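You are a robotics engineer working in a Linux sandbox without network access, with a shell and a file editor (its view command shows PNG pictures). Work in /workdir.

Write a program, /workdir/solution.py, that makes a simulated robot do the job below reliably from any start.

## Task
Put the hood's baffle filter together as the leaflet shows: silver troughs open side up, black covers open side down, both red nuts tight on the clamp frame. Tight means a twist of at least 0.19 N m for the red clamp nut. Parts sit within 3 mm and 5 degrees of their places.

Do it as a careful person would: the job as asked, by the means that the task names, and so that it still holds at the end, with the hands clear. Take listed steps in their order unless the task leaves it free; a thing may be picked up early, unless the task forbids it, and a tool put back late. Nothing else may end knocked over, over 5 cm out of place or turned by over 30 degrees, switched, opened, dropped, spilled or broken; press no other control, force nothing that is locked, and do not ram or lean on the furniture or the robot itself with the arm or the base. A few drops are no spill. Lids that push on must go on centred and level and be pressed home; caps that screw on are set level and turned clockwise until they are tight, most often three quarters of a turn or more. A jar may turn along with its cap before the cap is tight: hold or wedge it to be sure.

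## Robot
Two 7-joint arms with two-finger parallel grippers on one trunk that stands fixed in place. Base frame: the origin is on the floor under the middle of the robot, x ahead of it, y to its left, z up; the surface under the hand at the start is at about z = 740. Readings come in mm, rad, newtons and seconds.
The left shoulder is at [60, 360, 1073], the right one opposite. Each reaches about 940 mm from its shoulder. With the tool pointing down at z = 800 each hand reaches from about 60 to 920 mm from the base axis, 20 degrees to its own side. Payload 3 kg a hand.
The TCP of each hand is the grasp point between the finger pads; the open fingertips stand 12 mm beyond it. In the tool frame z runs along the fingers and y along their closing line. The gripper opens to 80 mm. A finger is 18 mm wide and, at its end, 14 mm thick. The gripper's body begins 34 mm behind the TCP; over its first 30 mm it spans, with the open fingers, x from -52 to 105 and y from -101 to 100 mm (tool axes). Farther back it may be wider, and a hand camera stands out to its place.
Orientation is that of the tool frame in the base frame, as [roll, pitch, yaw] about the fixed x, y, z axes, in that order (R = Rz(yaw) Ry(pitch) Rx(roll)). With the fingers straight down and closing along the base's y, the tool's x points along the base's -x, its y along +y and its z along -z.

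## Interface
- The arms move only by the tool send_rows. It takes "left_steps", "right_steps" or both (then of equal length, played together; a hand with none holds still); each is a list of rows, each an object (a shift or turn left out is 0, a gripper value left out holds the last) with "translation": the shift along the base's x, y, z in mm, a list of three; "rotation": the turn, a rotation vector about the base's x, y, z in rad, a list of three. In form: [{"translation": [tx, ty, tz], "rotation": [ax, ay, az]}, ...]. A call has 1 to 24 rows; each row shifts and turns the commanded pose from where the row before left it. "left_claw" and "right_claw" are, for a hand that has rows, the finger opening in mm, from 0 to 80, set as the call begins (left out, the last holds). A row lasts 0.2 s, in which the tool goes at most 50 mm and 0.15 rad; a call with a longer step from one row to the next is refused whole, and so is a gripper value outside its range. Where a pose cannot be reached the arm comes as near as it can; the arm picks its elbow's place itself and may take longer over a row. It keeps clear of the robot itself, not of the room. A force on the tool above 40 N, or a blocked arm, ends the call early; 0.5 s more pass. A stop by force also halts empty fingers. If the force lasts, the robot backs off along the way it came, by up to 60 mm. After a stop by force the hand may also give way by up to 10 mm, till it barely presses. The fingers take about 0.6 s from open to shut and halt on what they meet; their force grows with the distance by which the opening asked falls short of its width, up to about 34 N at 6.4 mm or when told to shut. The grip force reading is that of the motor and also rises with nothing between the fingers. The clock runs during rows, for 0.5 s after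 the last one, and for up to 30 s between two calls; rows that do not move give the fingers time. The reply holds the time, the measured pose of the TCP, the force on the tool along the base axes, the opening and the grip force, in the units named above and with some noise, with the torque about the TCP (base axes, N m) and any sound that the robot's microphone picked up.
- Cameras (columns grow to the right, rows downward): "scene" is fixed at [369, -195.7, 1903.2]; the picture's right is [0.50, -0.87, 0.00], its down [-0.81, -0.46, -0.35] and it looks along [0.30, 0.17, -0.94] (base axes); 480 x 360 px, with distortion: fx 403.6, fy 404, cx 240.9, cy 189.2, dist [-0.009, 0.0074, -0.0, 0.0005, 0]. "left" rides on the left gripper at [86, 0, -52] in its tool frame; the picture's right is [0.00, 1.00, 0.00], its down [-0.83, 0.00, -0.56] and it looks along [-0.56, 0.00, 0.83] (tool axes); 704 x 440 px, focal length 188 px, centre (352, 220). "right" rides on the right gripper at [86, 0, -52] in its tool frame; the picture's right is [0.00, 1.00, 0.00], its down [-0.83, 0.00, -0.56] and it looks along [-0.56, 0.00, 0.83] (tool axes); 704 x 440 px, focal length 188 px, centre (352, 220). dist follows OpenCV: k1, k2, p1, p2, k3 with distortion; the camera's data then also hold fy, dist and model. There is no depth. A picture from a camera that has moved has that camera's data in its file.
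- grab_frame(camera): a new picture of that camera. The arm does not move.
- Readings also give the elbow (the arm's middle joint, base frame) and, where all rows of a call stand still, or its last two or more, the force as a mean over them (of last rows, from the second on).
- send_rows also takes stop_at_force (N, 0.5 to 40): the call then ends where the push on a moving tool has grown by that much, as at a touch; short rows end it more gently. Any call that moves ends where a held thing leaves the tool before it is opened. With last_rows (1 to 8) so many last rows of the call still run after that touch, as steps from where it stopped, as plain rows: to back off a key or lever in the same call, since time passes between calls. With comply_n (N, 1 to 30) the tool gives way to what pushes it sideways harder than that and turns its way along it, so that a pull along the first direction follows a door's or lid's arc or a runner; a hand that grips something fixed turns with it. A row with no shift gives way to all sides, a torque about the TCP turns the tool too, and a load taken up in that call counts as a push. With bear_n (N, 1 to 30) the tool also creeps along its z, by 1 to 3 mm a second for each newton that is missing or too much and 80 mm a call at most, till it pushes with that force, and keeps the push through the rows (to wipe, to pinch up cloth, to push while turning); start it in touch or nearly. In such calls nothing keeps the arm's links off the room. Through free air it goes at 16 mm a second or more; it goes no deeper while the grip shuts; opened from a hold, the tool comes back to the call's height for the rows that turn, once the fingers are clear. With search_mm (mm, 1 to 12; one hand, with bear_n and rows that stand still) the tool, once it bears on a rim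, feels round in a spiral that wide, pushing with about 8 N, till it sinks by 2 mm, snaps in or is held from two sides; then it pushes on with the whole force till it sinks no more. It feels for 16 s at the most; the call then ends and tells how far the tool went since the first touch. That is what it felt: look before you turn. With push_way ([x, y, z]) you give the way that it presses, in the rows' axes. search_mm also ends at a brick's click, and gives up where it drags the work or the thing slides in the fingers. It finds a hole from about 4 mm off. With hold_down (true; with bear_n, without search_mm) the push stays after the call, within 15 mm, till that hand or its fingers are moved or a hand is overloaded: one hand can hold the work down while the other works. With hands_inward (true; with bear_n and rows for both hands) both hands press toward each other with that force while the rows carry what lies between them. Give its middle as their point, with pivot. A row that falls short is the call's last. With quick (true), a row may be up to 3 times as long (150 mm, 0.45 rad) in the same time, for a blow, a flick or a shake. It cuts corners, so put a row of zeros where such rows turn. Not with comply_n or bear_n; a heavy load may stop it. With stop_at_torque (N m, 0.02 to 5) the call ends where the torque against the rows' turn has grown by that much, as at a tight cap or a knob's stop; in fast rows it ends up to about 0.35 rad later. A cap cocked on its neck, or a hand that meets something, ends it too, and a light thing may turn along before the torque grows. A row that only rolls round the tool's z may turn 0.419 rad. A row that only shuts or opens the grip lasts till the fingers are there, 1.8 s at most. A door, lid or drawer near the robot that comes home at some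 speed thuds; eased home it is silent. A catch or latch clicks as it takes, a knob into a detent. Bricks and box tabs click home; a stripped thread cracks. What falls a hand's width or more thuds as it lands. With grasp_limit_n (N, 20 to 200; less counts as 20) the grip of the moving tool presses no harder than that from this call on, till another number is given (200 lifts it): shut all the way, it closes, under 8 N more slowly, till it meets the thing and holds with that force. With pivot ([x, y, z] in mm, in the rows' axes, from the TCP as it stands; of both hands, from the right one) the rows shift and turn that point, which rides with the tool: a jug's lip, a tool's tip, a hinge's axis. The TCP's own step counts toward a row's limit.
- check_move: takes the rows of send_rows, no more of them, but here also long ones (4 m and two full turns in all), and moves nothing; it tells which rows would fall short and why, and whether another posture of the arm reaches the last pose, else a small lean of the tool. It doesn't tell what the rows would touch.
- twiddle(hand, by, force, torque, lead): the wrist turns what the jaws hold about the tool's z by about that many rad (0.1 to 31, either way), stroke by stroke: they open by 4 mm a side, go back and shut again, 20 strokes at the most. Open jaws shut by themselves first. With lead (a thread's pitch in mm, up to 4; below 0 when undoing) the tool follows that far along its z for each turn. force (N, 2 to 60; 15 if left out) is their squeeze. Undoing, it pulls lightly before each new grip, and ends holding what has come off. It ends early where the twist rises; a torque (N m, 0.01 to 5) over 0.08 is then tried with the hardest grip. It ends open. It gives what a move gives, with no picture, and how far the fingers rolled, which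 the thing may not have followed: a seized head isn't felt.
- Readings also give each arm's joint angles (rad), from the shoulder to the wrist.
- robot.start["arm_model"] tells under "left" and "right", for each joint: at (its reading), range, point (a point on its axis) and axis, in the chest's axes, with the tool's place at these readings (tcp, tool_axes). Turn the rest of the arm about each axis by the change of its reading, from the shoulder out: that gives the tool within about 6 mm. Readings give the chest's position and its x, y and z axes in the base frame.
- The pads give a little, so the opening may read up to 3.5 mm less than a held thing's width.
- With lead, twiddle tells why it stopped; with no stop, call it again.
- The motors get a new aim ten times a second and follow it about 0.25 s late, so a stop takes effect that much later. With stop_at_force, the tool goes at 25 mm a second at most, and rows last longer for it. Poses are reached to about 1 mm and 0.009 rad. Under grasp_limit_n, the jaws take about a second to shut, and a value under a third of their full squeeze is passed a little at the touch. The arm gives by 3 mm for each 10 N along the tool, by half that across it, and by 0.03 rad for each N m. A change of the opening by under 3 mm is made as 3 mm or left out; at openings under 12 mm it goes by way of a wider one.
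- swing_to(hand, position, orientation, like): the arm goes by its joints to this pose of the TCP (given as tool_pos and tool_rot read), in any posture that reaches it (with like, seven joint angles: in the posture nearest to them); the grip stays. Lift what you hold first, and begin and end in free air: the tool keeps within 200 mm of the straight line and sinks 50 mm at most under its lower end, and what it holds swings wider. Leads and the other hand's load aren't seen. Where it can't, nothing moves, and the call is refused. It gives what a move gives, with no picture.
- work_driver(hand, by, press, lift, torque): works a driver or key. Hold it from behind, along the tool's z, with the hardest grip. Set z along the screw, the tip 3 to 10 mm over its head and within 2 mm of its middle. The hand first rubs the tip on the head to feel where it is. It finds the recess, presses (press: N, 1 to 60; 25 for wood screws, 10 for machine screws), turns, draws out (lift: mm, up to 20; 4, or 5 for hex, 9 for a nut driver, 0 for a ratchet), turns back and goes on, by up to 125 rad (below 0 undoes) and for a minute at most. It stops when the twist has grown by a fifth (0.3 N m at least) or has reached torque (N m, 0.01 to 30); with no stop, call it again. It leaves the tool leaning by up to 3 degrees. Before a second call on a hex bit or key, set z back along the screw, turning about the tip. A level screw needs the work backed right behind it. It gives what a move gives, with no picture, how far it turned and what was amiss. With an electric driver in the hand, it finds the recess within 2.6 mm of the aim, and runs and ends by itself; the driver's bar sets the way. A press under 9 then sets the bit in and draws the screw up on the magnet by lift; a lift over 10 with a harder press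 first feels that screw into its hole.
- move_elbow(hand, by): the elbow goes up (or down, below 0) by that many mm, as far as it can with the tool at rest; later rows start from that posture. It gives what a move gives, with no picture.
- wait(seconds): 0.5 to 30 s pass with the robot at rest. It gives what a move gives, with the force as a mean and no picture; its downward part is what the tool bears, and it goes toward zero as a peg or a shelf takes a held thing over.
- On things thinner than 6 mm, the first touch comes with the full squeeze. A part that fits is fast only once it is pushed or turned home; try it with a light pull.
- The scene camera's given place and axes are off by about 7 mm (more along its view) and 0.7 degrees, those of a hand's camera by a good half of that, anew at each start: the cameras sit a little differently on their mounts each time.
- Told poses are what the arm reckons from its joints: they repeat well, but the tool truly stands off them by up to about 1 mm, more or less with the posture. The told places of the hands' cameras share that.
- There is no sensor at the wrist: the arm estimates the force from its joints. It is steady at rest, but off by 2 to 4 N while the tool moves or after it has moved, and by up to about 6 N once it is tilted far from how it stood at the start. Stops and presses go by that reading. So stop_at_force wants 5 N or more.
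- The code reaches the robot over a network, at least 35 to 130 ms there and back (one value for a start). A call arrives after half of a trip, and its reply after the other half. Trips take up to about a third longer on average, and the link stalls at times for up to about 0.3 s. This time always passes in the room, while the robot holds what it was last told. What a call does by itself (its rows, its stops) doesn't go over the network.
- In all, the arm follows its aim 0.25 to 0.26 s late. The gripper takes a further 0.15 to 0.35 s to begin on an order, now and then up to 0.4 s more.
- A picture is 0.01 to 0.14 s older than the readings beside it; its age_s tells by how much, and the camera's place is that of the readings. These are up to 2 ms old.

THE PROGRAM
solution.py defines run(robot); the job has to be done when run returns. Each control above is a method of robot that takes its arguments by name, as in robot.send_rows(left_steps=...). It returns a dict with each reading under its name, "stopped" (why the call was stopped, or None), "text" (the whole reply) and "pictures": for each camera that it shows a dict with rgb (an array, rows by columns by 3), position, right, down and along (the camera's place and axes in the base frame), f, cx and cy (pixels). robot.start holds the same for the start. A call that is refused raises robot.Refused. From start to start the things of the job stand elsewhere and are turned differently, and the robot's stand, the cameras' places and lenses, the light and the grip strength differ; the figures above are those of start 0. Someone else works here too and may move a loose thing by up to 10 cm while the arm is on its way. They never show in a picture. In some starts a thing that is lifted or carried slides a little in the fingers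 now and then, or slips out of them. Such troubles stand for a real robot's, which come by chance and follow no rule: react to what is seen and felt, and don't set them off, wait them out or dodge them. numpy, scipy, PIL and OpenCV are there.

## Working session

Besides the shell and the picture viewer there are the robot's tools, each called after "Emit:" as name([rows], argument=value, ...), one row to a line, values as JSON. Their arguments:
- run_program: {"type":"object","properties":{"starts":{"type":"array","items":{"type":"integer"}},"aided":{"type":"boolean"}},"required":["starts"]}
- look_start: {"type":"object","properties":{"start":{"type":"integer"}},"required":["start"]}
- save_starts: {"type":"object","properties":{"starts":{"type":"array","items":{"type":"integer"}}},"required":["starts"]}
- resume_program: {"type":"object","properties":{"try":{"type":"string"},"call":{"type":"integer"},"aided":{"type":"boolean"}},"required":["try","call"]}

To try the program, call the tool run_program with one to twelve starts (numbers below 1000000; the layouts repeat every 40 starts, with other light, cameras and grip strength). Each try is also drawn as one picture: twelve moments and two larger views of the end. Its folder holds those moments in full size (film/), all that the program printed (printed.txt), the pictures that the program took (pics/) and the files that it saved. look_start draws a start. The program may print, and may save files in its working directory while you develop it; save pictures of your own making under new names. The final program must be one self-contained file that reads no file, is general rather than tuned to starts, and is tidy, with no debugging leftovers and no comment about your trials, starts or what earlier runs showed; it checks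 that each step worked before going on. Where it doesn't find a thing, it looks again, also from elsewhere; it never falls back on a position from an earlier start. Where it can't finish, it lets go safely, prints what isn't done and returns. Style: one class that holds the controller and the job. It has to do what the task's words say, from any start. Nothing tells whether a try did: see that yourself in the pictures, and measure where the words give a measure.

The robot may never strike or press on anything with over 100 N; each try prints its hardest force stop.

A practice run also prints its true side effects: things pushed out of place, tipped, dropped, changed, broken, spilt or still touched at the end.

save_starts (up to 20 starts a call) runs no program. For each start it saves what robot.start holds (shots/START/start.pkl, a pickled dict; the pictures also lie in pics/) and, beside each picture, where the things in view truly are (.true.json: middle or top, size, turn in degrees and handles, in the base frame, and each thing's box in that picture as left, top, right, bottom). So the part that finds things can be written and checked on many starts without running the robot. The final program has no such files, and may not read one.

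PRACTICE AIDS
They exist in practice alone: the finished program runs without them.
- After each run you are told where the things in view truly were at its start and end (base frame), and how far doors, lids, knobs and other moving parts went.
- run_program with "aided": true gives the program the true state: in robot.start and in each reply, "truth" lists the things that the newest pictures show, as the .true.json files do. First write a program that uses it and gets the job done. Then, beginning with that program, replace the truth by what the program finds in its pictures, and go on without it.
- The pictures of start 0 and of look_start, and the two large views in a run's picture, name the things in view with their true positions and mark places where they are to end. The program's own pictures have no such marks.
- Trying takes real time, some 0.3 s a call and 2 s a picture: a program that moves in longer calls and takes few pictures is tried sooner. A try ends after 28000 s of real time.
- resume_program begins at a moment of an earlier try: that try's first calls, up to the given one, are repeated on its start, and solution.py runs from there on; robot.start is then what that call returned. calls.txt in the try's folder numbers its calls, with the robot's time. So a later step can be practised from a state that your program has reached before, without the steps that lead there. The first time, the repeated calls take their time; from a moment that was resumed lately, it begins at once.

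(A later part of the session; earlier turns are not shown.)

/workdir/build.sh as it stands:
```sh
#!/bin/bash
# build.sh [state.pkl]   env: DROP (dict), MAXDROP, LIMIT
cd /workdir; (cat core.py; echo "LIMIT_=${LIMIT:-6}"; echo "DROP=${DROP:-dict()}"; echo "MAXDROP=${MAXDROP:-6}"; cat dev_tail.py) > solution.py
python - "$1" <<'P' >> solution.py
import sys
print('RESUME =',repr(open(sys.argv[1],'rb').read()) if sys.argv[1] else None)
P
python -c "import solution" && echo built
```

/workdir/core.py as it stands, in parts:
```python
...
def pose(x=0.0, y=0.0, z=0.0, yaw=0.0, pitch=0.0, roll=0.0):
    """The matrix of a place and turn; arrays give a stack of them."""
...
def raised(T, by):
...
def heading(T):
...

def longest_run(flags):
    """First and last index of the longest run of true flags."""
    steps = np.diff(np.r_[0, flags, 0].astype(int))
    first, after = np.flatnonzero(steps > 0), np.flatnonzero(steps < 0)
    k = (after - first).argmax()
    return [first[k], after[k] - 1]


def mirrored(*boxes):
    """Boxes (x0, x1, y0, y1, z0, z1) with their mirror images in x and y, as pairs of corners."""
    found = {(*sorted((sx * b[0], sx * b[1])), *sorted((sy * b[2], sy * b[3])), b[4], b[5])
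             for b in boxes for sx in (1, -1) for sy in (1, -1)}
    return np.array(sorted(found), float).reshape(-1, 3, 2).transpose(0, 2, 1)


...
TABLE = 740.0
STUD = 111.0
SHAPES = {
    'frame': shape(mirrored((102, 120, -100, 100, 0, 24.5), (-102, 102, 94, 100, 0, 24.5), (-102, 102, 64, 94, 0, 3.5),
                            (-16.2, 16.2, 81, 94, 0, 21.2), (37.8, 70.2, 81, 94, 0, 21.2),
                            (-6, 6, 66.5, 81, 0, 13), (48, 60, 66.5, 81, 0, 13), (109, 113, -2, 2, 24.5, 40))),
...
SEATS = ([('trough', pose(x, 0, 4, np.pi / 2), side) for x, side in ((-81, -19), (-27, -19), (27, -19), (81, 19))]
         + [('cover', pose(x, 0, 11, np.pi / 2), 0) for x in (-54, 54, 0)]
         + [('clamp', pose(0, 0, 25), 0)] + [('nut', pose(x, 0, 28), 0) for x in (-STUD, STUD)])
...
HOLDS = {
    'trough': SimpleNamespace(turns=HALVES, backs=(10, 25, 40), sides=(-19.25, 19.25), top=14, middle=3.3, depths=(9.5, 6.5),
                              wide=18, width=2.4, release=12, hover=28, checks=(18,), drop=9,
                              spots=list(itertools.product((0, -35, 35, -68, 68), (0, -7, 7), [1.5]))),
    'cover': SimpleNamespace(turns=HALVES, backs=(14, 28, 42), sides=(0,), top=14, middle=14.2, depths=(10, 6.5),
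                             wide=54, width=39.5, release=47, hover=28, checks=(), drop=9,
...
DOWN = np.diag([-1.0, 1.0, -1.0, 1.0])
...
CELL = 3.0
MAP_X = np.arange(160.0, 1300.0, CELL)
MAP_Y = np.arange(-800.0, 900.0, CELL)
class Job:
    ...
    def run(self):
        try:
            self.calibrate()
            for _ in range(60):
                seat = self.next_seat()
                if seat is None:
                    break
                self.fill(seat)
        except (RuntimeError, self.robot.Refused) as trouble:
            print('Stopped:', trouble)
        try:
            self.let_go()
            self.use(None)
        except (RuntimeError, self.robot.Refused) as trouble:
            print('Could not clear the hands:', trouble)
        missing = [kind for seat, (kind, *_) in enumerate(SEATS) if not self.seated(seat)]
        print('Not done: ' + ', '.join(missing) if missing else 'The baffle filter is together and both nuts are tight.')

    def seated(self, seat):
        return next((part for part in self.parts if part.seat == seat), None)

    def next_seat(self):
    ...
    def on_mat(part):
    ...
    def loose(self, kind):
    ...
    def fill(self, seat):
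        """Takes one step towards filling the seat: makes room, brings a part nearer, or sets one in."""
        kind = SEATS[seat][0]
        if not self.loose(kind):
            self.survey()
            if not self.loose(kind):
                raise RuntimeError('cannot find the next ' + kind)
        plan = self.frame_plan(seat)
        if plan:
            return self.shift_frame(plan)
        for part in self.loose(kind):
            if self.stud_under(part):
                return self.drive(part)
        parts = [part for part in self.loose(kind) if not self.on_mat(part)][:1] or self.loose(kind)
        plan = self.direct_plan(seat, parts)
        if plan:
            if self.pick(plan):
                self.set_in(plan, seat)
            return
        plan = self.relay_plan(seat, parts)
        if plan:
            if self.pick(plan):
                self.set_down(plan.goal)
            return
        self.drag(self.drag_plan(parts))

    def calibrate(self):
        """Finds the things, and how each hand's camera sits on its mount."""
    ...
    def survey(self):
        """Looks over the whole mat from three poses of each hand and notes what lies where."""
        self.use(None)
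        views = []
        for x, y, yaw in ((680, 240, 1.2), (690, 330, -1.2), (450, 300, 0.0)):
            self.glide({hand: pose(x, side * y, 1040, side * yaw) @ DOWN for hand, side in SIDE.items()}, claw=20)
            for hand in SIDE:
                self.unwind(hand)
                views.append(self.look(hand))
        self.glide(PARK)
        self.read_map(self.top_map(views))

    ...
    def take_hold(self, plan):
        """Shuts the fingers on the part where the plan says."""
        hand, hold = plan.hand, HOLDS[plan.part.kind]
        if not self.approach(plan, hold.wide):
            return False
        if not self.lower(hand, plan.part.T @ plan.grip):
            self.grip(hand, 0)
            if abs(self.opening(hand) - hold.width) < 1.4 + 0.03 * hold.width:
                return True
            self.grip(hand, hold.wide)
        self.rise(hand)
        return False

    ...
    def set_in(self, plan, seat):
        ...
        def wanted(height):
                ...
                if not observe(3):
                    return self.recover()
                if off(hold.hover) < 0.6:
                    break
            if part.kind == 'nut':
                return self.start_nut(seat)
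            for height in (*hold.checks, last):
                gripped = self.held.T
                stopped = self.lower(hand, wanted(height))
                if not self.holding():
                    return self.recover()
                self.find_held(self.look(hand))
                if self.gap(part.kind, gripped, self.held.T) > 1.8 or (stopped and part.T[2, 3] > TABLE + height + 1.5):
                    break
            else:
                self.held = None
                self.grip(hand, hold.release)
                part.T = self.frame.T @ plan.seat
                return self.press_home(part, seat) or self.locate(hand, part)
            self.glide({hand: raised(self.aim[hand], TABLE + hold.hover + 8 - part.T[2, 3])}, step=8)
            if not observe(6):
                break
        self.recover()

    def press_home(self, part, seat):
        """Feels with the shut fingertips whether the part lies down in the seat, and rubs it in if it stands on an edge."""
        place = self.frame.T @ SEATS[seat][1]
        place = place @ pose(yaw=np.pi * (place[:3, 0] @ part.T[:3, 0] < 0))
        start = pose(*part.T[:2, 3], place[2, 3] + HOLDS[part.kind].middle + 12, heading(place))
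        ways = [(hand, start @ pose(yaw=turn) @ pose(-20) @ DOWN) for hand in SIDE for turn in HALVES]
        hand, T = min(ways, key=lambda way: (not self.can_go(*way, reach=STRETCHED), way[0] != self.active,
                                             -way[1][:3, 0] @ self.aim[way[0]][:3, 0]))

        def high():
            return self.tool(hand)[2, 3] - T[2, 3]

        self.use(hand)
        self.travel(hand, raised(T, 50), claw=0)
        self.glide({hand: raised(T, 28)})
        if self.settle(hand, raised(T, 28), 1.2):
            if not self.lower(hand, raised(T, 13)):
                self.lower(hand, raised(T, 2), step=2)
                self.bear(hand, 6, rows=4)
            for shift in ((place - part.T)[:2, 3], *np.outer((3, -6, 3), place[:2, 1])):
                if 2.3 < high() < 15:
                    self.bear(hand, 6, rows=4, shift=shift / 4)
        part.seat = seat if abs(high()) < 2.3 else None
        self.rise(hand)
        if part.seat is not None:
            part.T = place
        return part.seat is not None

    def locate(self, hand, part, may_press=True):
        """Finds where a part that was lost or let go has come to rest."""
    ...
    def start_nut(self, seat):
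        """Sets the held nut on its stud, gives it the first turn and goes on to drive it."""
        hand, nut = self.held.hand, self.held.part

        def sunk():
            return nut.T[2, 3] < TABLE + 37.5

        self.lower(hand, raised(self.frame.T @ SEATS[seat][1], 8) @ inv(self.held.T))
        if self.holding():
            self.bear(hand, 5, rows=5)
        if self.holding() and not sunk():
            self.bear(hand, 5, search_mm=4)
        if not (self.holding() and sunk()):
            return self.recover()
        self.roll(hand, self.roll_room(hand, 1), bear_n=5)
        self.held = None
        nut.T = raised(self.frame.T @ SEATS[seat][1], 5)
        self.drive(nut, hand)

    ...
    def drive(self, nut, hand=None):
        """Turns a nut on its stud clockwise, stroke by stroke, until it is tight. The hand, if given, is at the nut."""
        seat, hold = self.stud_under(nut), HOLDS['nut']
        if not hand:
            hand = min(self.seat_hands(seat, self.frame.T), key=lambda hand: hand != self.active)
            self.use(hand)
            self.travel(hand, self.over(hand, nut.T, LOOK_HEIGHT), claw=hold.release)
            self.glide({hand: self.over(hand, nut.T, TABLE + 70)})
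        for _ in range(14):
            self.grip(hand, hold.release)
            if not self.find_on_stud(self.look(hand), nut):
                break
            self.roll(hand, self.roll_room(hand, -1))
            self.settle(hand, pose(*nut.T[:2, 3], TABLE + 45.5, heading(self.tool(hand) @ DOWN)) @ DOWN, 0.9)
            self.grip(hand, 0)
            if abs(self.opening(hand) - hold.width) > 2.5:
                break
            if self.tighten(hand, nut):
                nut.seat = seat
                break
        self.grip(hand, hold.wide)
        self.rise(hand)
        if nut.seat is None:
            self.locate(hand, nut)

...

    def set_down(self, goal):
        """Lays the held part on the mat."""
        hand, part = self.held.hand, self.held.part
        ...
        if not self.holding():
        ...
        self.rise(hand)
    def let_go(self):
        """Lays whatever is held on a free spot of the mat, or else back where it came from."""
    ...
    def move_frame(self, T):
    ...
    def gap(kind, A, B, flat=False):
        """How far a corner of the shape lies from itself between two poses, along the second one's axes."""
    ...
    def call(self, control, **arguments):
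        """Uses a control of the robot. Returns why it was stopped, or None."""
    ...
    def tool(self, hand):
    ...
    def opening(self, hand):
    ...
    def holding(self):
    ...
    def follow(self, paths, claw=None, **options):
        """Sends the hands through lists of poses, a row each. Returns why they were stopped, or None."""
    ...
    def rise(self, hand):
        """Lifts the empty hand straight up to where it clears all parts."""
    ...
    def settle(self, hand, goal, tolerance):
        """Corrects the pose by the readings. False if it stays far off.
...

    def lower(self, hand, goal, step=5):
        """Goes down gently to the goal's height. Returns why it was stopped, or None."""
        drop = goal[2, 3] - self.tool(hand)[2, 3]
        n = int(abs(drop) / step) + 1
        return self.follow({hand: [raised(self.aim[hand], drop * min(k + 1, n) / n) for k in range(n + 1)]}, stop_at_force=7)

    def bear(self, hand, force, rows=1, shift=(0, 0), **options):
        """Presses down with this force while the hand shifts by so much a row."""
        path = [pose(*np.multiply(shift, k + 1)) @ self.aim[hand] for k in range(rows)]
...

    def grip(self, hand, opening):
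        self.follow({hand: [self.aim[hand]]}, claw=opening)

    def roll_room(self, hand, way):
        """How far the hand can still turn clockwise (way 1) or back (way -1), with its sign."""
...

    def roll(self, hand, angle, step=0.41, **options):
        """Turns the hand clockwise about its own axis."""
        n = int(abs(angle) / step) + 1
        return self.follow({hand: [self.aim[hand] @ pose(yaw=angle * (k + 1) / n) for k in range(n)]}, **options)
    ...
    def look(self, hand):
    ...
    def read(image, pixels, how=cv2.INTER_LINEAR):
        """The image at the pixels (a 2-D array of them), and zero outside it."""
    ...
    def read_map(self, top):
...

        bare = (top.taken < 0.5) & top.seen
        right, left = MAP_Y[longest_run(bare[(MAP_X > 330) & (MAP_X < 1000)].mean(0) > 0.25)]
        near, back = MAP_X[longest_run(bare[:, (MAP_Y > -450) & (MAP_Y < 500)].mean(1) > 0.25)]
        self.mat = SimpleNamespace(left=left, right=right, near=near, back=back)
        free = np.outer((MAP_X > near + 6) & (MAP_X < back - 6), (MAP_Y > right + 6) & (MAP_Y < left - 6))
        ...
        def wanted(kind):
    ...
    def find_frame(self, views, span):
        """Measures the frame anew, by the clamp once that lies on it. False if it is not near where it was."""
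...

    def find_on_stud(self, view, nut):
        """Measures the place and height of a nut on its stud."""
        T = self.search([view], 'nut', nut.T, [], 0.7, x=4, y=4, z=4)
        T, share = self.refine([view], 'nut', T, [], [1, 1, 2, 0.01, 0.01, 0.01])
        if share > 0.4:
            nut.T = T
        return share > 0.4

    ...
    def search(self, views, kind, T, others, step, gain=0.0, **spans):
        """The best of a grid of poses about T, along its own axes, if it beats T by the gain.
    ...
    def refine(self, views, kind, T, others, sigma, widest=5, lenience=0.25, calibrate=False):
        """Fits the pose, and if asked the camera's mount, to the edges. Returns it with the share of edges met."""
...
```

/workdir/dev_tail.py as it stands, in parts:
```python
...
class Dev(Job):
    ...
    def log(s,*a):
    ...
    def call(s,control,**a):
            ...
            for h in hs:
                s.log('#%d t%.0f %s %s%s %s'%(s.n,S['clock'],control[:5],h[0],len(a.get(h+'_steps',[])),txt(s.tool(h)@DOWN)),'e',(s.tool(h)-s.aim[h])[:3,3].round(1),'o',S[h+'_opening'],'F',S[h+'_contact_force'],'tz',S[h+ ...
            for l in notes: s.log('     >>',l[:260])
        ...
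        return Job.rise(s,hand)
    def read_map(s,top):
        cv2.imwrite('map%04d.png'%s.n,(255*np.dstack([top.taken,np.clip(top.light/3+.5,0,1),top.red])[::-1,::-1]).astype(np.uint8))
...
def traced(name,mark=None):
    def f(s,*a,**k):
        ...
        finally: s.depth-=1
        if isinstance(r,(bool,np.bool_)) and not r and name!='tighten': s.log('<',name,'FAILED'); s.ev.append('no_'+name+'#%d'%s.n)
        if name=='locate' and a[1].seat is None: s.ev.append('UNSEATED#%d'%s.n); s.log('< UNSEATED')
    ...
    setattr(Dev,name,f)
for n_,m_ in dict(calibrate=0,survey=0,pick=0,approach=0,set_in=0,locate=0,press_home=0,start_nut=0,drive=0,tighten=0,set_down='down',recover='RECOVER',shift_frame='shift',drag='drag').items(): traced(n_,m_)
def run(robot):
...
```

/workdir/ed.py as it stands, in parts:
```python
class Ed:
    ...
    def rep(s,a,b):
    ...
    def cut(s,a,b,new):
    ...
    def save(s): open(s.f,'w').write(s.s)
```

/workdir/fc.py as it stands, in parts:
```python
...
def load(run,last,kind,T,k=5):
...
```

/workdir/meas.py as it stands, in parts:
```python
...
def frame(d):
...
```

```bash
cd /workdir; cat ed.py; cp core.py core_026.py; python - <<'E'
from ed import Ed
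e=Ed('core.py')
s=open('core.py').read()
a=s.index('def longest_run'); b=s.index('def mirrored')
s=s[:a]+s[b:]
a=s.index("        bare = (top.taken < 0.5) & top.seen"); b=s.index("        self.mat = SimpleNamespace(left=left")
s=s[:a]+'''        bare = cv2.morphologyEx(np.uint8((top.taken < 0.3) & top.seen), cv2.MORPH_OPEN, np.ones((5, 5)))
        patches = cv2.connectedComponents(bare)[1]
        mat = patches == np.bincount(patches[patches > 0]).argmax()
        right, left = MAP_Y[mat.sum(0) * CELL > 150][[0, -1]]
        near, back = MAP_X[mat.sum(1) * CELL > 150][[0, -1]]
'''+s[b:]
a=s.index("        for _ in range(14):\n            self.grip(hand, hold.release)"); b=s.index("    def set_down(")
s=s[:a]+'''        self.grip(hand, hold.release)
        axis, firm = self.tool(hand), 0
        for _ in range(26):
            if not self.find_on_stud(self.look(hand), nut, seat):
                break
            if firm >= 2 and nut.T[2, 3] < TABLE + 30.2:
                nut.seat = seat
                break
            if self.gap('nut', axis, nut.T, flat=True) > 3:
                axis = nut.T
            self.roll(hand, self.roll_room(hand, -1))
            self.settle(hand, pose(*axis[:2, 3], TABLE + 45.5, heading(self.tool(hand) @ DOWN)) @ DOWN, 0.9)
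            self.grip(hand, 0, grasp_limit_n=NUT_GRIP)
            if abs(self.opening(hand) - hold.width) > 2.5:
                break
            firm += self.stroke(hand, self.dice.uniform(1.5, 2) if firm else self.roll_room(hand, 1)) > TIGHT
        self.grip(hand, hold.wide, grasp_limit_n=200)
        self.rise(hand)
        if nut.seat is None:
            self.locate(hand, nut)

    def stroke(self, hand, angle):
        """Turns the gripped nut and lets go of it. Returns the twist that it bore; on a tight nut the fingers slip."""
        self.roll(hand, angle)
        gripped = self.state[hand + '_wrist_torque'][2]
        self.grip(hand, HOLDS['nut'].release)
        return gripped - self.state[hand + '_wrist_torque'][2]

'''+s[b:]
s=s.replace('''    def grip(self, hand, opening):
        self.follow({hand: [self.aim[hand]]}, claw=opening)''','''    def grip(self, hand, opening, **options):
        self.follow({hand: [self.aim[hand]]}, claw=opening, **options)''')
s=s.replace('''    def find_on_stud(self, view, nut):
        """Measures the place and height of a nut on its stud."""
        T = self.search([view], 'nut', nut.T, [], 0.7, x=4, y=4, z=4)
        T, share = self.refine([view], 'nut', T, [], [1, 1, 2, 0.01, 0.01, 0.01])
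        if share > 0.4:
            nut.T = T
''','''    def find_on_stud(self, view, nut, seat):
        """Measures the place and height of a nut on its stud, and the frame, which may have moved along."""
        T = self.search([view], 'nut', nut.T, [], 0.7, x=5, y=5, z=4)
        T, share = self.refine([view], 'nut', T, [], [1, 1, 2, 0.01, 0.01, 0.01])
        if share > 0.4:
            nut.T = T
            self.move_frame(pose(*(T - self.frame.T @ SEATS[seat][1])[:2, 3]) @ self.frame.T)
            self.find_frame([view], 8)
''')
s=s.replace("STUD = 111.0\n","STUD = 111.0\nTIGHT = 0.2\nNUT_GRIP = 28\n")
s=s.replace('''            return nut.T[2, 3] < TABLE + 37.5

''','''            return nut.T[2, 3] < TABLE + 37.5

''')
s=s.replace("        if not (self.holding() and sunk()):\n","        if not (self.holding() and sunk() and nut.T[2, 3] > TABLE + 31):\n")
s=s.replace('''    def roll(self, hand, angle, step=0.41, **options):
        """Turns the hand clockwise about its own axis."""
        n = int(abs(angle) / step) + 1''','''    def roll(self, hand, angle, **options):
        """Turns the hand clockwise about its own axis."""
        n = int(abs(angle) / 0.41) + 1''')
open('core.py','w').write(s)
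s=open('dev_tail.py').read()
s=s.replace("tighten=0,","").replace(" and name!='tighten'","")
s=s.replace("    def read_map(s,top):","""    def stroke(s,hand,angle):
        g=s.state[hand+'_grip_force']; r=Job.stroke(s,hand,angle); s.log('STROKE %.1f N%.0f tw %.2f'%(angle,g,r)); return r
    def read_map(s,top):""")
open('dev_tail.py','w').write(s)
E
ls runs/026_start25/state* runs/026_start19/state* | tr '\n' ' '; ./build.sh runs/026_start19/state0301.pkl
```

```text
class Ed:
    def __init__(s,f): s.f=f; s.s=open(f).read()
    def rep(s,a,b):
        assert a in s.s,a
        s.s=s.s.replace(a,b)
    def cut(s,a,b,new):
        i=s.s.index(a); k=s.s.index(b,i); s.s=s.s[:i]+new+s.s[k:]
    def save(s): open(s.f,'w').write(s.s)
runs/026_start19/state0038.pkl runs/026_start19/state0068.pkl runs/026_start19/state0096.pkl runs/026_start19/state0127.pkl runs/026_start19/state0137.pkl runs/026_start19/state0167.pkl runs/026_start19/state0207.pkl runs/026_start19/state0240.pkl runs/026_start19/state0272.pkl runs/026_start19/state0307.pkl runs/026_start19/state0399.pkl runs/026_start19/state0442.pkl runs/026_start19/state0451.pkl runs/026_start19/state0458.pkl runs/026_start19/state0465.pkl runs/026_start19/state0474.pkl runs/026_start19/state0483.pkl runs/026_start19/state0491.pkl runs/026_start19/state0498.pkl runs/026_start19/state0506.pkl runs/026_start19/state0514.pkl runs/026_start19/state0522.pkl runs/026_start19/state0530.pkl runs/026_start19/state0539.pkl runs/026_start19/state0547.pkl runs/026_start19/state0555.pkl runs/026_start19/state0611.pkl runs/026_start19/state0637.pkl runs/026_start19/state0664.pkl runs/026_start19/state0690.pkl runs/026_start19/state0699.pkl runs/026_start19/state0716.pkl runs/026_start25/state0042.pkl runs/026_start25/state0074.pkl runs/026_start25/state0105.pkl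 runs/026_start25/state0143.pkl runs/026_start25/state0152.pkl runs/026_start25/state0181.pkl runs/026_start25/state0211.pkl runs/026_start25/state0230.pkl runs/026_start25/state0256.pkl runs/026_start25/state0284.pkl runs/026_start25/state0317.pkl runs/026_start25/state0410.pkl builtTraceback (most recent call last):
  File "<stdin>", line 2, in <module>
FileNotFoundError: [Errno 2] No such file or directory: 'runs/026_start19/state0301.pkl'
```

```bash
cd /workdir; ./build.sh runs/026_start19/state0307.pkl
```

```text
built
```

Emit:
resume_program(try="026_start19", call=307, aided=true)

```text
start 19: the program ran to its end; ended at 795 s after 208 calls; force stops 0; side effects: none; picture: runs/031_start19/film.png
truly, at the start (base frame, mm): filter frame middle [655.0, 39.0, 760.0], turned -85.0 degrees; silver trough middle [548.0, 329.0, 747.0], turned -92.0 degrees; silver trough middle [443.0, 78.0, 747.0], turned -1.0 degrees; silver trough middle [708.0, 273.0, 747.0], turned 16.0 degrees; silver trough middle [817.0, 149.0, 747.0], turned 180.0 degrees; black cover middle [761.0, 410.0, 747.0], turned 96.0 degrees; black cover middle [561.0, 452.0, 747.0], turned -142.0 degrees; black cover middle [716.0, -469.0, 747.0], turned 74.0 degrees; clamp frame middle [622.0, -272.0, 756.0], turned -93.0 degrees; red clamp nut middle [491.0, -35.0, 747.0], turned 159.0 degrees; red clamp nut middle [344.0, -205.0, 747.0], turned -128.0 degrees
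truly, at the end (base frame, mm): filter frame middle [668.0, 29.0, 760.0], turned -94.0 degrees; silver trough middle [666.0, 2.0, 751.0], turned -94.0 degrees; silver trough middle [662.0, -52.0, 751.0], turned -94.0 degrees; silver trough middle [670.0, 56.0, 751.0], turned 86.0 degrees; silver trough middle [673.0, 110.0, 751.0], turned -94.0 degrees; black cover middle [664.0, -25.0, 758.0], turned 86.0 degrees; black cover middle [672.0, 83.0, 758.0], turned -94.0 degrees; black cover middle [668.0, 29.0, 758.0], turned 86.0 degrees; clamp frame middle [668.0, 28.0, 781.0], turned -94.0 degrees; red clamp nut middle [660.0, -82.0, 776.0], turned 86.0 degrees; red clamp nut middle [676.0, 140.0, 776.0], turned -128.0 degrees
The baffle filter is together and both nuts are tight.
t794 calls 208 elbow 380
```

```bash
cd /workdir; cat > nl.py <<'E'
import pickle,sys,glob,re,numpy as np
for d in sorted(glob.glob('runs/'+sys.argv[1])):
    M={m['n']:m for m in pickle.load(open(d+'/meta.pkl','rb'))}; out=[]; L=open(d+'/log.txt').read().split('\n'); want=False
    for l in L:
        if '> drive' in l: out.append('\n  drive'); want=True
        m=re.search(r'STROKE (\S+) (N\S+) tw (\S+)',l)
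        if m: out.append('%s:%s'%(m.group(1),m.group(3))); N=m.group(2); want=True
        m=re.search(r'fit p(\d+) nut',l)
        if m and want and M[int(m.group(1))]['truth']:
            want=False; m=M[int(m.group(1))]; T=m['truth']; f=[t for t in T if t['name']=='filter frame'][0]
            n=min((t for t in T if 'nut' in t['name']),key=lambda t:np.linalg.norm(m['tool'][:2,3]-t['centre'][:2]))
            out.append('[%d,%d|%d|%d]'%(*n['centre'][:2],n['centre'][2]-776,(n['yaw']-f['yaw'])%360))
    print(d,N if out else '',*out)
E
python nl.py '031*'; grep -E "fit p.*clamp" runs/031_start19/log.txt | cut -c1-150 | head -20
```

```text
runs/031_start19 N23 
  drive [665,-72|6|108] 5.1:0.03 [666,-73|5|175] 5.1:0.10 [667,-73|4|242] 5.1:-0.01 [666,-73|3|313] 5.1:0.00 [667,-76|2|18] 5.1:0.00 [668,-79|1|84] 5.1:-0.02 [668,-79|1|150] 5.1:0.05 [668,-79|0|223] 5.1:0.04 [668,-82|0|189] 5.1:0.10 [667,-82|0|186] 5.1:0.11 [667,-82|0|185] 5.1:0.02 [667,-82|0|184] 5.1:0.22 [667,-81|0|183] 1.7:0.20 [667,-81|0|182] 1.7:0.00 [668,-82|0|181] 1.7:0.03 [667,-81|0|181] 1.6:0.02 [668,-81|0|181] 1.6:0.26 [668,-82|0|180] 
  drive [676,140|5|184] 5.1:0.06 [675,140|5|252] 5.1:-0.18 [675,140|4|319] 5.1:-0.18 [675,139|3|25] 5.1:-0.03 [675,139|2|92] 5.1:0.10 [675,140|1|162] 5.1:-0.28 [675,140|0|230] 5.1:0.13 [675,140|0|334] 5.1:0.20 [674,139|0|329] 5.1:0.23 [676,139|0|328] 1.8:0.01 [675,140|0|326] 2.0:0.32 [676,140|0|326]
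  fit p12 clamp (656.2 39.3 765.3|y95.2 p0.0 r-0.0) share 0.57 TRUE d[0.2 1.3 0.1] yaw 0.2 tilt 0
  fit p16 clamp (655.8 39.4 765.0|y95.4 p-0.0 r-0.0) share 0.54 TRUE d[-0.2  1.4 -0.2] yaw 0.4 tilt 0
  fit p24 clamp (655.8 39.4 764.9|y95.4 p-0.1 r-0.0) share 0.56 TRUE d[-0.2  1.4 -0.3] yaw 0.4 tilt 0
  fit p27 clamp (655.7 39.5 765.3|y95.4 p-0.0 r-0.0) share 0.51 TRUE d[-0.3  1.5  0.1] yaw 0.4 tilt 0
  fit p29 clamp (655.8 39.3 764.9|y95.3 p-0.0 r-0.0) share 0.55 TRUE d[-0.2  1.2 -0.3] yaw 0.3 tilt 0
      fit p34 clamp (657.0 38.9 765.2|y95.3 p-0.1 r0.1) share 0.80 TRUE d[ 1.1  0.8 -0. ] yaw 0.3 tilt 0
      fit p39 clamp (657.1 37.7 765.3|y95.5 p-0.1 r0.1) share 0.77 TRUE d[0.1 0.7 0. ] yaw 0.5 tilt 0
      fit p44 clamp (657.9 37.7 765.2|y95.4 p-0.0 r0.1) share 0.76 TRUE d[ 1.   0.7 -0.1] yaw -0.6 tilt 0
      fit p51 clamp (657.1 37.4 765.2|y95.3 p-0.1 r0.1) share 0.81 TRUE d[ 1.1  0.4 -0.1] yaw 0.3 tilt 0
      fit p58 clamp (658.0 34.3 765.4|y95.7 p-0.1 r0.1) share 0.81 TRUE d[1.  0.3 0.1] yaw 0.7 tilt 0
      fit p64 clamp (658.4 31.4 765.2|y95.8 p-0.1 r0.1) share 0.81 TRUE d[ 0.5  0.4 -0. ] yaw -0.2 tilt 0
      fit p69 clamp (658.4 31.5 765.3|y95.7 p-0.1 r0.1) share 0.82 TRUE d[0.5 0.5 0.1] yaw 0.7 tilt 0
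      fit p74 clamp (658.5 31.2 765.3|y95.6 p-0.1 r0.1) share 0.81 TRUE d[0.6 1.1 0. ] yaw 0.6 tilt 0
      fit p81 clamp (660.6 28.7 765.4|y94.5 p-0.1 r0.1) share 0.81 TRUE d[0.6 0.7 0.1] yaw 0.5 tilt 0
      fit p86 clamp (662.4 28.6 765.3|y93.4 p-0.1 r0.1) share 0.79 TRUE d[0.5 0.6 0. ] yaw 0.4 tilt 0
      fit p91 clamp (665.2 28.7 765.1|y92.2 p-0.1 r0.1) share 0.82 TRUE d[ 1.3  0.6 -0.1] yaw 0.2 tilt 0
      fit p96 clamp (667.6 28.5 765.2|y90.9 p-0.1 r0.1) share 0.83 TRUE d[ 0.6  0.5 -0. ] yaw -0.1 tilt 0
      fit p101 clamp (669.9 29.6 765.2|y89.5 p-0.1 r0.1) share 0.79 TRUE d[ 0.9  0.5 -0.1] yaw 0.5 tilt 0
      fit p107 clamp (670.0 30.8 765.7|y89.2 p-0.0 r-0.1) share 0.56 TRUE d[-0.   1.8  0.4] yaw 0.2 tilt 0
      fit p112 clamp (670.6 29.8 766.0|y88.7 p-0.0 r-0.1) share 0.57 TRUE d[-0.4  1.8  0.8] yaw -0.3 tilt 0
```

```bash
cd /workdir; grep -E "^ *#|STROKE" runs/031_start19/log.txt | tail -12 | cut -c1-140;  cat > x1.py <<'E'

def run(robot):
    j=Job(robot); h='right'
    if j.tool('left')[2,3]<900: h='left'
    tz=lambda: j.state[h+'_wrist_torque'][2]
    def tr():
        T=j.tool(h); j.call('grab_frame',camera=h)
        L=[t['yaw'] for t in j.state['truth'] if t['name'] in('filter frame',) or ('nut' in t['name'] and np.linalg.norm(T[:2,3]-t['centre'][:2])<20)]
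        return int((L[1]-L[0])%360),int(L[0])
    j.grip(h,0)
    print(tr(),j.state[h+'_grip_force']); A=[]
    for c in range(6):
        j.roll(h,-1.2); R=[]; Y=[tr()]
        for i in range(16):
            j.roll(h,.1); R.append(tz())
            if c<2 or i==15: Y.append(tr())
        print(*['%.2f'%r for r in R]); print(*['%d'%y[0] for y in Y]); A.append(R)
        j.grip(h,37); print('open',tz()); j.roll(h,-.4); j.grip(h,0)
    print(np.mean(A[1:],0).round(2))
E
cat core.py x1.py > solution.py
```

```text
      #197 t779 send_ l1 (675.2 139.4 786.1|y85.2 p-0.1 r0.4) e [-1.3  0.2 -1.4] o 25.2 F [2.2, -1.0, 1.2] tz -0.01 q3 -0.31 q7 1.62 ey 217 
      #198 t781 send_ l5 (675.3 139.4 785.7|y-20.5 p0.0 r-0.0) e [-1.2  0.2 -1.8] o 24.8 F [-1.6, -1.6, 0.4] tz -0.1 q3 0.04 q7 0.02 ey 274 
      #199 t782 send_ l1 (675.3 139.3 785.7|y-20.5 p0.0 r-0.0) e [-1.2  0.1 -1.8] o 36.8 F [-1.9, -1.1, 0.7] tz -0.11 q3 0.04 q7 0.02 ey 274
      STROKE 1.8 N23 tw 0.01
      #201 t784 send_ l5 (675.3 139.7 785.9|y85.4 p0.2 r0.5) e [-1.2  0.5 -1.6] o 36.8 F [0.4, 0.5, 0.6] tz 0.08 q3 -0.30 q7 1.62 ey 219 
      #202 t785 send_ l1 (675.5 139.6 785.9|y85.4 p0.2 r0.5) e [-1.   0.4 -1.6] o 25.2 F [1.2, 0.8, 1.0] tz 0.14 q3 -0.30 q7 1.62 ey 219 {'g
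      #203 t787 send_ l5 (675.5 139.5 785.7|y-28.5 p-0.1 r0.0) e [-1.   0.3 -1.8] o 24.8 F [-1.2, -1.3, 1.2] tz 0.1 q3 0.08 q7 -0.10 ey 281 
      #204 t788 send_ l1 (675.5 139.5 785.7|y-29.1 p-0.1 r-0.0) e [-1.   0.3 -1.8] o 36.8 F [-1.0, -0.6, 0.9] tz -0.22 q3 0.08 q7 -0.11 ey 2
      STROKE 2.0 N23 tw 0.32
      #206 t789 send_ l1 (675.4 139.4 785.6|y-29.1 p-0.1 r-0.0) e [-1.1  0.2 -1.9] o 36.8 F [-0.9, -0.6, 0.8] tz -0.22 q3 0.08 q7 -0.11 ey 2
      #207 t791 send_ l7 (675.2 139.5 858.2|y-29.1 p-0.1 r-0.0) e [-1.3  0.3 -1.8] o 36.8 F [0.2, -0.4, 1.4] tz -0.07 q3 0.09 q7 -0.12 ey 29
#208 t795 send_ l13 (538.4 369.9 1227.9|y0.4 p0.1 r0.3) e [-1.6 -0.1 -2.1] o 36.8 F [0.5, 0.7, 0.6] tz 0.0 q3 -0.06 q7 0.00 ey 365 
```

Emit:
resume_program(try="031_start19", call=511, aided=true)

```text
start 19: the program ran to its end; ended at 899 s after 164 calls; force stops 0; side effects: baffle knob is still touched; picture: runs/032_start19/film.png
truly, at the start (base frame, mm): filter frame middle [655.0, 39.0, 760.0], turned -85.0 degrees; silver trough middle [548.0, 329.0, 747.0], turned -92.0 degrees; silver trough middle [443.0, 78.0, 747.0], turned -1.0 degrees; silver trough middle [708.0, 273.0, 747.0], turned 16.0 degrees; silver trough middle [817.0, 149.0, 747.0], turned 180.0 degrees; black cover middle [761.0, 410.0, 747.0], turned 96.0 degrees; black cover middle [561.0, 452.0, 747.0], turned -142.0 degrees; black cover middle [716.0, -469.0, 747.0], turned 74.0 degrees; clamp frame middle [622.0, -272.0, 756.0], turned -93.0 degrees; red clamp nut middle [491.0, -35.0, 747.0], turned 159.0 degrees; red clamp nut middle [344.0, -205.0, 747.0], turned -128.0 degrees
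truly, at the end (base frame, mm): filter frame middle [668.0, 29.0, 760.0], turned -94.0 degrees; silver trough middle [666.0, 2.0, 751.0], turned -94.0 degrees; silver trough middle [663.0, -52.0, 751.0], turned -94.0 degrees; silver trough middle [669.0, 56.0, 751.0], turned 86.0 degrees; silver trough middle [672.0, 109.0, 751.0], turned -94.0 degrees; black cover middle [664.0, -25.0, 758.0], turned 86.0 degrees; black cover middle [671.0, 83.0, 758.0], turned -94.0 degrees; black cover middle [668.0, 29.0, 758.0], turned 86.0 degrees; clamp frame middle [668.0, 28.0, 781.0], turned -94.0 degrees; red clamp nut middle [660.0, -82.0, 776.0], turned 87.0 degrees; red clamp nut middle [675.0, 140.0, 776.0], turned -121.0 degrees; baffle filter leaflet middle [966.0, 49.0, 873.0], turned -89.0 degrees
(326, -94) 22.9
0.09 0.04 0.13 0.20 0.11 0.15 0.02 0.03 -0.11 0.15 0.13 0.20 0.06 0.15 0.22 0.23
357 352 347 342 338 334 334 334 334 334 333 333 333 333 333 333 332
open -0.08
-0.14 -0.01 -0.05 -0.11 0.08 -0.01 0.11 0.06 0.18 0.09 0.27 0.22 -0.11 -0.17 0.13 0.10
28 22 16 11 5 0 354 348 343 339 335 335 334 334 334 334 334
open -0.1
-0.01 -0.09 0.04 0.04 0.08 -0.08 -0.03 0.21 0.18 0.27 0.22 0.19 -0.07 -0.02 0.23 0.21
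28 333
open -0.09
-0.09 -0.09 -0.09 -0.10 -0.12 0.03 0.06 0.19 0.32 0.20 0.09 0.01 0.10 -0.04 0.12 0.27
28 333
open -0.02
-0.08 -0.03 0.04 0.01 0.00 0.10 0.10 0.11 0.07 0.16 0.27 0.13 0.08 -0.01 0.28 0.29
28 334
open -0.02
-0.09 0.06 -0.01 -0.24 -0.02 0.02 0.05 0.19 0.22 0.27 0.19 0.16 0.25 -0.09 0.29 0.25
28 333
open -0.07
[-0.08 -0.03 -0.01 -0.08  0.    0.01  0.06  0.15  0.19  0.2   0.21  0.14
  0.05 -0.07  0.21  0.22]
```

```bash
cd /workdir; python - <<'E'
from ed import Ed
e=Ed('core.py')
e.rep('''            if firm >= 2 and nut.T[2, 3] < TABLE + 30.2:
''','''            down = nut.T[2, 3] < TABLE + 30.2
            if down and firm >= 2:
''')
e.rep('''            firm += self.stroke(hand, self.dice.uniform(1.5, 2) if firm else self.roll_room(hand, 1)) > TIGHT
''','''            firm += self.stroke(hand, test=down) > TIGHT
''')
e.cut('    def stroke(','    def set_down(','''    def stroke(self, hand, test):
        """Turns the gripped nut and lets go of it. Returns the twist that it bore last.

        On a tight nut the fingers slip from knurl to knurl, so a test goes on in short steps to where they bear best.
        """
        def twist():
            return self.state[hand + '_wrist_torque'][2]

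        self.roll(hand, self.roll_room(hand, 1) - 1.1 * test)
        felt = [twist()]
        while test and len(felt) < 12 and (len(felt) < 7 or felt[-1] < max(felt) - 0.06):
            self.roll(hand, 0.1)
            felt.append(twist())
        self.grip(hand, HOLDS['nut'].release)
        return felt[-1] - twist()

''')
e.save()
e=Ed('dev_tail.py')
e.rep("def stroke(s,hand,angle):","def stroke(s,hand,test):"); e.rep("Job.stroke(s,hand,angle); s.log('STROKE %.1f N%.0f tw %.2f'%(angle,g,r))","Job.stroke(s,hand,test); s.log('STROKE %d N%.0f tw %.2f'%(test,g,r))")
e.rep("'o',S[h+'_opening'],","'o',S[h+'_opening'],'N%.0f'%S[h+'_grip_force'],")
e.save()
E
for r in 10:256 22:45 22:197 22:292 24:322 27:140; do s=${r%:*}; n=${r#*:}; echo "== $r"; python lg.py 026_start$s $((n-7)) $((n+1)) m | cut -c1-170; done
```

```text
== 10:256
#249 l3 (577.5 55.9 811.5|y-90.4 p-5.7 r-0.2) o 39.4 F [1.2,-0.1,-0.3]
#250 l4 (577.5 56.0 785.9|y-90.4 p-5.7 r-0.1) o 39.4 F [1.0,-0.9,1.3]
#251 l3 (578.3 55.7 785.7|y-90.5 p-5.4 r-0.4) o 39.4 F [0.2,-0.8,0.2]
p252 held cover (577.9 26.0 768.2|y-90.6 p0.1 r-0.2) s0.81 ch 0.0 d[-0. -0. -1.8] yaw 0.4 tilt 1
p252 frame (631.6 25.6 740.5|y179.4 p-0.1 r-0.0) s0.78 d[0.6 0.6 0.5] yaw -0.6 tilt 0
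#253 l5 (578.1 55.3 775.1|y-90.5 p-5.4 r-0.4) o 39.4 F [0.0,-1.5,0.0] {saf}
>> stopped in row 5 (left hand): the force on the tool changed by as much as was asked; the commanded pose now lies on the rows line,as far along as the tool got
p254 held cover (577.8 25.4 757.5|y-90.6 p0.1 r-0.2) s0.43 ch 0.2 d[-0.2 -0.6 -1.5] yaw 0.4 tilt 1
#255 l5 (578.0 55.3 793.0|y-90.5 p-5.4 r-0.4) o 39.4 F [0.4,0.9,-1.0]
p256 held cover (577.7 25.9 776.3|y-90.6 p1.1 r-0.2) s0.75 ch 2.5 d[-0.3 -0.3 -0.8] yaw 0.4 tilt 1
p256 frame (632.0 25.4 740.4|y179.4) s0.78 d[1. 0.4 0.4] yaw -0.6 tilt 0
> recover
#257 l4 (578.5 55.1 811.1|y-90.5 p-5.4 r-0.4) o 39.4 F [0.4,0.6,0.8]
> set_down
== 22:45
#38 l8 (541.0 370.3 1229.7|y-0.1 p0.1 r0.2) o 19.7 F [0.6,-0.2,-0.5]
#38 r8 (540.0 -450.6 1230.8|y0.1 p0.2 r-0.2) o 20.0 F [-0.2,1.0,-0.1]
mat [727,-458,253,1129] leaflet (1009.0 1.0 740.0|y3.0)
frame None (583.0 136.0 740.0|y-159.0)
clamp None (772.0 -182.0 740.0|y90.0)
nut None (487.0 -305.0 740.0|y0.0)
nut None (562.0 -38.0 740.0|y0.0)
trough None (484.0 352.0 740.0|y12.0)
trough None (697.0 373.0 740.0|y90.0)
trough None (790.0 379.0 740.0|y87.0)
cover None (688.0 502.0 740.0|y3.0)
cover None (625.0 -119.0 740.0|y87.0)
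cover None (745.0 652.0 740.0|y177.0)
trough None (892.0 328.0 740.0|y72.0)
> pick left trough grip(-10.0 -19.3 16.5|y0.0) at(484.0 352.0 740.0|y12.0)
> approach left trough
#39 l11 (478.9 331.3 856.6|y11.8 p0.1 r-0.1) o 19.7 F [0.3,-0.8,0.6] {left_claw: 18}
p40 trough (487.3 354.2 740.0|y11.3) s0.79 d[1.3 0.2 0. ] yaw 0.3 tilt 0
#41 l4 (481.9 333.6 792.4|y11.3 p0.2 r-0.1) o 19.7 F [0.8,-0.2,-0.8]
p42 trough (487.4 354.7 740.0|y11.3) s0.80 d[1.4 0.7 0. ] yaw 0.3 tilt 0
#43 l4 (481.7 334.1 777.2|y11.3 p0.1 r-0.1) o 19.7 F [0.9,-0.5,-0.3]
#44 l6 (481.5 333.4 756.8|y11.3 p0.1 r-0.1) o 19.7 F [0.2,-1.1,0.4] {saf}
>> stopped in row 6 (left hand): the force on the tool changed by as much as was asked; the commanded pose now lies on the rows line,as far along as the tool got
#45 l9 (481.4 334.3 860.3|y11.4 p0.1 r-0.1) o 19.7 F [0.5,-0.8,-0.2]
< pick FAILED
> pick left trough grip(10.0 19.2 16.5|y180.0) at(697.0 373.0 740.0|y90.0)
> approach left trough
#46 l15 (678.3 383.6 856.6|y-89.9 p0.0 r-0.1) o 19.7 F [0.9,0.8,0.6] {left_claw: 18}
== 22:197
#190 l3 (509.0 153.6 789.4|y-68.0 p-15.9 r0.2) o 2.4 F [1.3,-0.6,-0.8]
p191 held trough (506.8 109.0 767.9|y-68.1 p-0.1 r0.0) s0.64 ch 0.1 d[ 1.8 -2. -0.1] yaw -0.1 tilt 1
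p191 frame (582.1 139.6 741.2|y-158.0 p0.0 r-0.1) s0.58 d[2.2 1.6 1.2] yaw 1.0 tilt 0
#192 l3 (509.6 152.9 781.5|y-68.1 p-15.9 r0.2) o 2.4 F [2.1,-3.2,2.1] {saf}
p193 held trough (507.1 108.7 760.0|y-68.2 p-0.1 r0.0) s0.56 ch 0.5 d[ 1.1 -2.3 0. ] yaw -0.2 tilt 1
#194 l3 (509.6 151.9 778.6|y-68.4 p-15.8 r0.3) o 2.4 F [1.0,0.1,-0.4] {saf}
>> stopped in row 3 (left hand): the force on the tool changed by as much as was asked; the commanded pose now lies on the rows line,as far along as the tool got
p195 held trough (505.9 110.5 755.3|y-68.5 p4.3 r0.1) s0.61 ch 8.0 d[ 1.1 -0. -0.8] yaw 0.5 tilt 3
#196 l5 (510.3 151.5 799.2|y-68.4 p-15.8 r0.3) o 2.4 F [0.7,-0.6,-1.2]
p197 held trough (506.6 110.1 775.8|y-68.5 p4.3 r0.1) s0.73 ch 0.1 d[ 0.8 -0.4 -1.2] yaw -0.5 tilt 3
p197 frame (581.4 140.9 741.0|y-158.3 p0.0 r-0.1) s0.62 d[2.4 1.9 1. ] yaw 0.7 tilt 0
> recover
#198 l4 (510.3 151.9 821.2|y-68.4 p-15.8 r0.3) o 2.4 F [2.0,-0.7,-0.9]
> set_down
== 22:292
#285 l3 (509.7 156.2 789.3|y-68.8 p-21.8 r0.3) o 2.4 F [1.4,-0.7,-1.5]
p286 held trough (506.0 110.4 767.9|y-68.6 p-0.1 r0.2) s0.68 ch 0.3 d[ 1. -2.6 -1.1] yaw 0.4 tilt 1
p286 frame (581.0 140.4 740.9|y-158.4 p0.0 r-0.1) s0.56 d[2. 1.3 0.9] yaw 0.6 tilt 0
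#287 l3 (510.4 155.3 780.8|y-68.8 p-21.7 r0.4) o 2.4 F [2.0,-3.0,3.3] {saf}
p288 held trough (506.8 109.5 759.3|y-68.5 p-0.1 r0.2) s0.70 ch 0.0 d[ 0.7 -2.5 -1.7] yaw 0.5 tilt 1
#289 l3 (509.3 155.4 773.8|y-69.0 p-21.9 r0.4) o 2.4 F [1.2,-3.1,3.4] {saf}
p290 held trough (505.3 110.1 751.2|y-68.8 p2.7 r0.2) s0.89 ch 5.3 d[ 0.4 -2.2 -0.8] yaw 0.2 tilt 2
#291 l6 (509.5 156.4 797.4|y-68.7 p-21.8 r0.3) o 2.4 F [0.8,-0.6,-0.8]
p292 held trough (505.5 111.5 774.8|y-68.5 p2.8 r0.1) s0.87 ch 0.4 d[ 0.6 -1.8 -1.2] yaw 0.5 tilt 2
p292 frame (581.2 142.3 740.9|y-158.6 p-0.0 r-0.1) s0.57 d[2.2 1.3 0.9] yaw 0.4 tilt 0
> recover
#293 l4 (509.5 156.7 818.4|y-68.7 p-21.8 r0.3) o 2.4 F [0.7,-1.2,-1.1]
> set_down
== 24:322
#315 l3 (673.7 3.0 786.6|y-1.6 p2.6 r0.0) o 39.5 F [0.7,0.9,-2.0]
#316 l3 (674.4 2.6 787.1|y-1.2 p2.5 r-0.3) o 39.5 F [-0.2,0.4,-1.7]
#317 l3 (673.8 2.9 788.0|y-1.6 p2.2 r-0.2) o 39.5 F [-0.1,0.4,-1.8]
p318 held cover (687.3 2.1 768.6|y178.6 p0.0 r0.1) s0.80 ch 0.3 d[ 0.2 0.2 -0.4] yaw -0.4 tilt 1
p318 frame (687.4 2.2 740.6|y-91.5) s0.80 d[1.4 0.2 0.6] yaw 0.5 tilt 0
#319 l3 (673.7 2.4 779.8|y-1.5 p1.6 r-0.1) o 39.5 F [-1.5,0.7,0.6] {saf}
p320 held cover (688.0 1.7 758.6|y178.7 p1.2 r-0.0) s0.93 ch 2.9 d[ 0.9 -0.3 -2.4] yaw -0.3 tilt 2
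#321 l5 (673.6 2.9 796.3|y-1.6 p2.2 r-0.2) o 39.5 F [0.9,1.1,-2.3]
p322 held cover (687.8 2.1 775.0|y178.6 p0.6 r0.1) s0.80 ch 0.1 d[ 0.8 0.1 -2. ] yaw -0.4 tilt 2
p322 frame (687.7 2.1 740.8|y-91.5) s0.73 d[1.7 0.1 0.8] yaw 0.5 tilt 0
> recover
#323 l4 (673.9 2.7 813.6|y-1.6 p2.2 r-0.2) o 39.5 F [1.0,0.5,-1.3]
> set_down
== 27:140
#133 l6 (810.0 337.6 759.1|y-86.0 p0.0 r-0.1) o 18.0 F [1.5,1.0,1.5] {saf}
#134 l1 (810.0 337.6 759.0|y-86.0 p-0.1 r-0.1) o 2.5 F [1.5,1.1,1.6] {left_claw: 0}
#135 l6 (810.0 336.9 810.9|y-86.0 p0.0 r-0.1) o 2.5 F [-0.3,1.0,-1.1]
p136 held trough (793.1 310.9 791.8|y93.6 p-0.1 r-0.0) s0.60 ch 0.9 d[ 0.1 -0.1 -0.2] yaw -0.4 tilt 0
> set_in left trough
#137 l17 (558.9 60.5 810.9|y-86.0) o 2.5 F [-1.3,1.5,0.8]
#138 l16 (559.0 61.1 811.2|y-6.5 p0.1 r-0.2) o 2.5 F [-1.6,-0.9,-0.1]
#139 l5 (599.9 28.3 810.6|y-6.5 p0.1 r-0.2) o 2.5 F [-0.2,1.0,1.5]
p140 held trough (620.4 7.1 790.1|y173.1 p-4.1 r0.1) s0.69 ch 7.0 d[-1.1 0.1 2.1] yaw 0.1 tilt 5
p140 frame (662.8 83.6 740.8|y-96.6 p0.0 r-0.1) s0.76 d[ 0.8 -0.4 0.8] yaw -0.6 tilt 0
> recover
#141 l3 (599.8 28.3 818.4|y-6.5 p0.1 r-0.2) o 2.5 F [-0.5,0.9,-1.4]
> set_down
```

```bash
cd /workdir; python - <<'E'
from ed import Ed
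e=Ed('core.py')
e.cut('    def lower(','    def bear(','''    def lower(self, hand, goal, step=5):
        """Goes down gently to the goal's height. False if it is stopped short of it."""
        drop = goal[2, 3] - self.tool(hand)[2, 3]
        n = int(abs(drop) / step) + 1
        path = [raised(self.aim[hand], drop * min(k + 1, n) / n) for k in range(n + 1)]
        return not self.follow({hand: path}, stop_at_force=7) or self.tool(hand)[2, 3] < goal[2, 3] + 1.5

''')
e.rep("        if not self.lower(hand, plan.part.T @ plan.grip):\n","        if self.lower(hand, plan.part.T @ plan.grip):\n")
e.rep("                stopped = self.lower(hand, wanted(height))\n","                down = self.lower(hand, wanted(height))\n")
e.rep("> 1.8 or (stopped and part.T[2, 3] > TABLE + height + 1.5):","> 1.8 or not down:")
e.rep("            if not self.lower(hand, raised(T, 13)):\n","            if self.lower(hand, raised(T, 13)):\n")
e.cut("        try:\n            self.calibrate()","        try:\n            self.let_go()",'''        try:
            self.calibrate()
            self.assemble()
        except (RuntimeError, self.robot.Refused) as trouble:
            print('Stopped:', trouble)
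''')
e.rep('''    def seated(self, seat):''','''    def assemble(self):
        """Fills the seats in the leaflet's order. Where it sees no way on, it looks again before it gives up."""
        doubts = 0
        for _ in range(70):
            seat = self.next_seat()
            if seat is None:
                return
            try:
                self.fill(seat)
            except RuntimeError:
                doubts += 1
                if doubts > 4:
                    raise
                for part in self.loose(SEATS[seat][0]):
                    if not self.on_mat(part):
                        self.locate(self.active or 'right', part)
                self.survey()

    def seated(self, seat):''')
e.rep('''            self.survey()
            if not self.loose(kind):
                raise RuntimeError('cannot find the next ' + kind)
''','''            raise RuntimeError('cannot find the next ' + kind)
''')
e.rep('''        """Looks over the whole mat from three poses of each hand and notes what lies where."""''','''        """Looks over the whole mat from three poses of each hand, new ones each time, and notes what lies where."""''')
e.rep('''        for x, y, yaw in ((680, 240, 1.2), (690, 330, -1.2), (450, 300, 0.0)):
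''','''        for x, y, yaw in ((680, 240, 1.2), (690, 330, -1.2), (450, 300, 0.0)) + self.dice.uniform(-1, 0, (3, 3)) * (20, 10, 0.1):
''')
e.save()
E
grep -n "self.lower(" core.py; LIMIT=12 ./build.sh
```

```text
326:        if self.lower(hand, plan.part.T @ plan.grip):
391:                down = self.lower(hand, wanted(height))
423:            if self.lower(hand, raised(T, 13)):
424:                self.lower(hand, raised(T, 2), step=2)
462:        self.lower(hand, raised(self.frame.T @ SEATS[seat][1], 8) @ inv(self.held.T))
535:        self.lower(hand, raised(goal, 0.5) @ inv(self.held.T))
580:            self.lower(hand, raised(plan.part.T @ plan.grip, 1))
built
```

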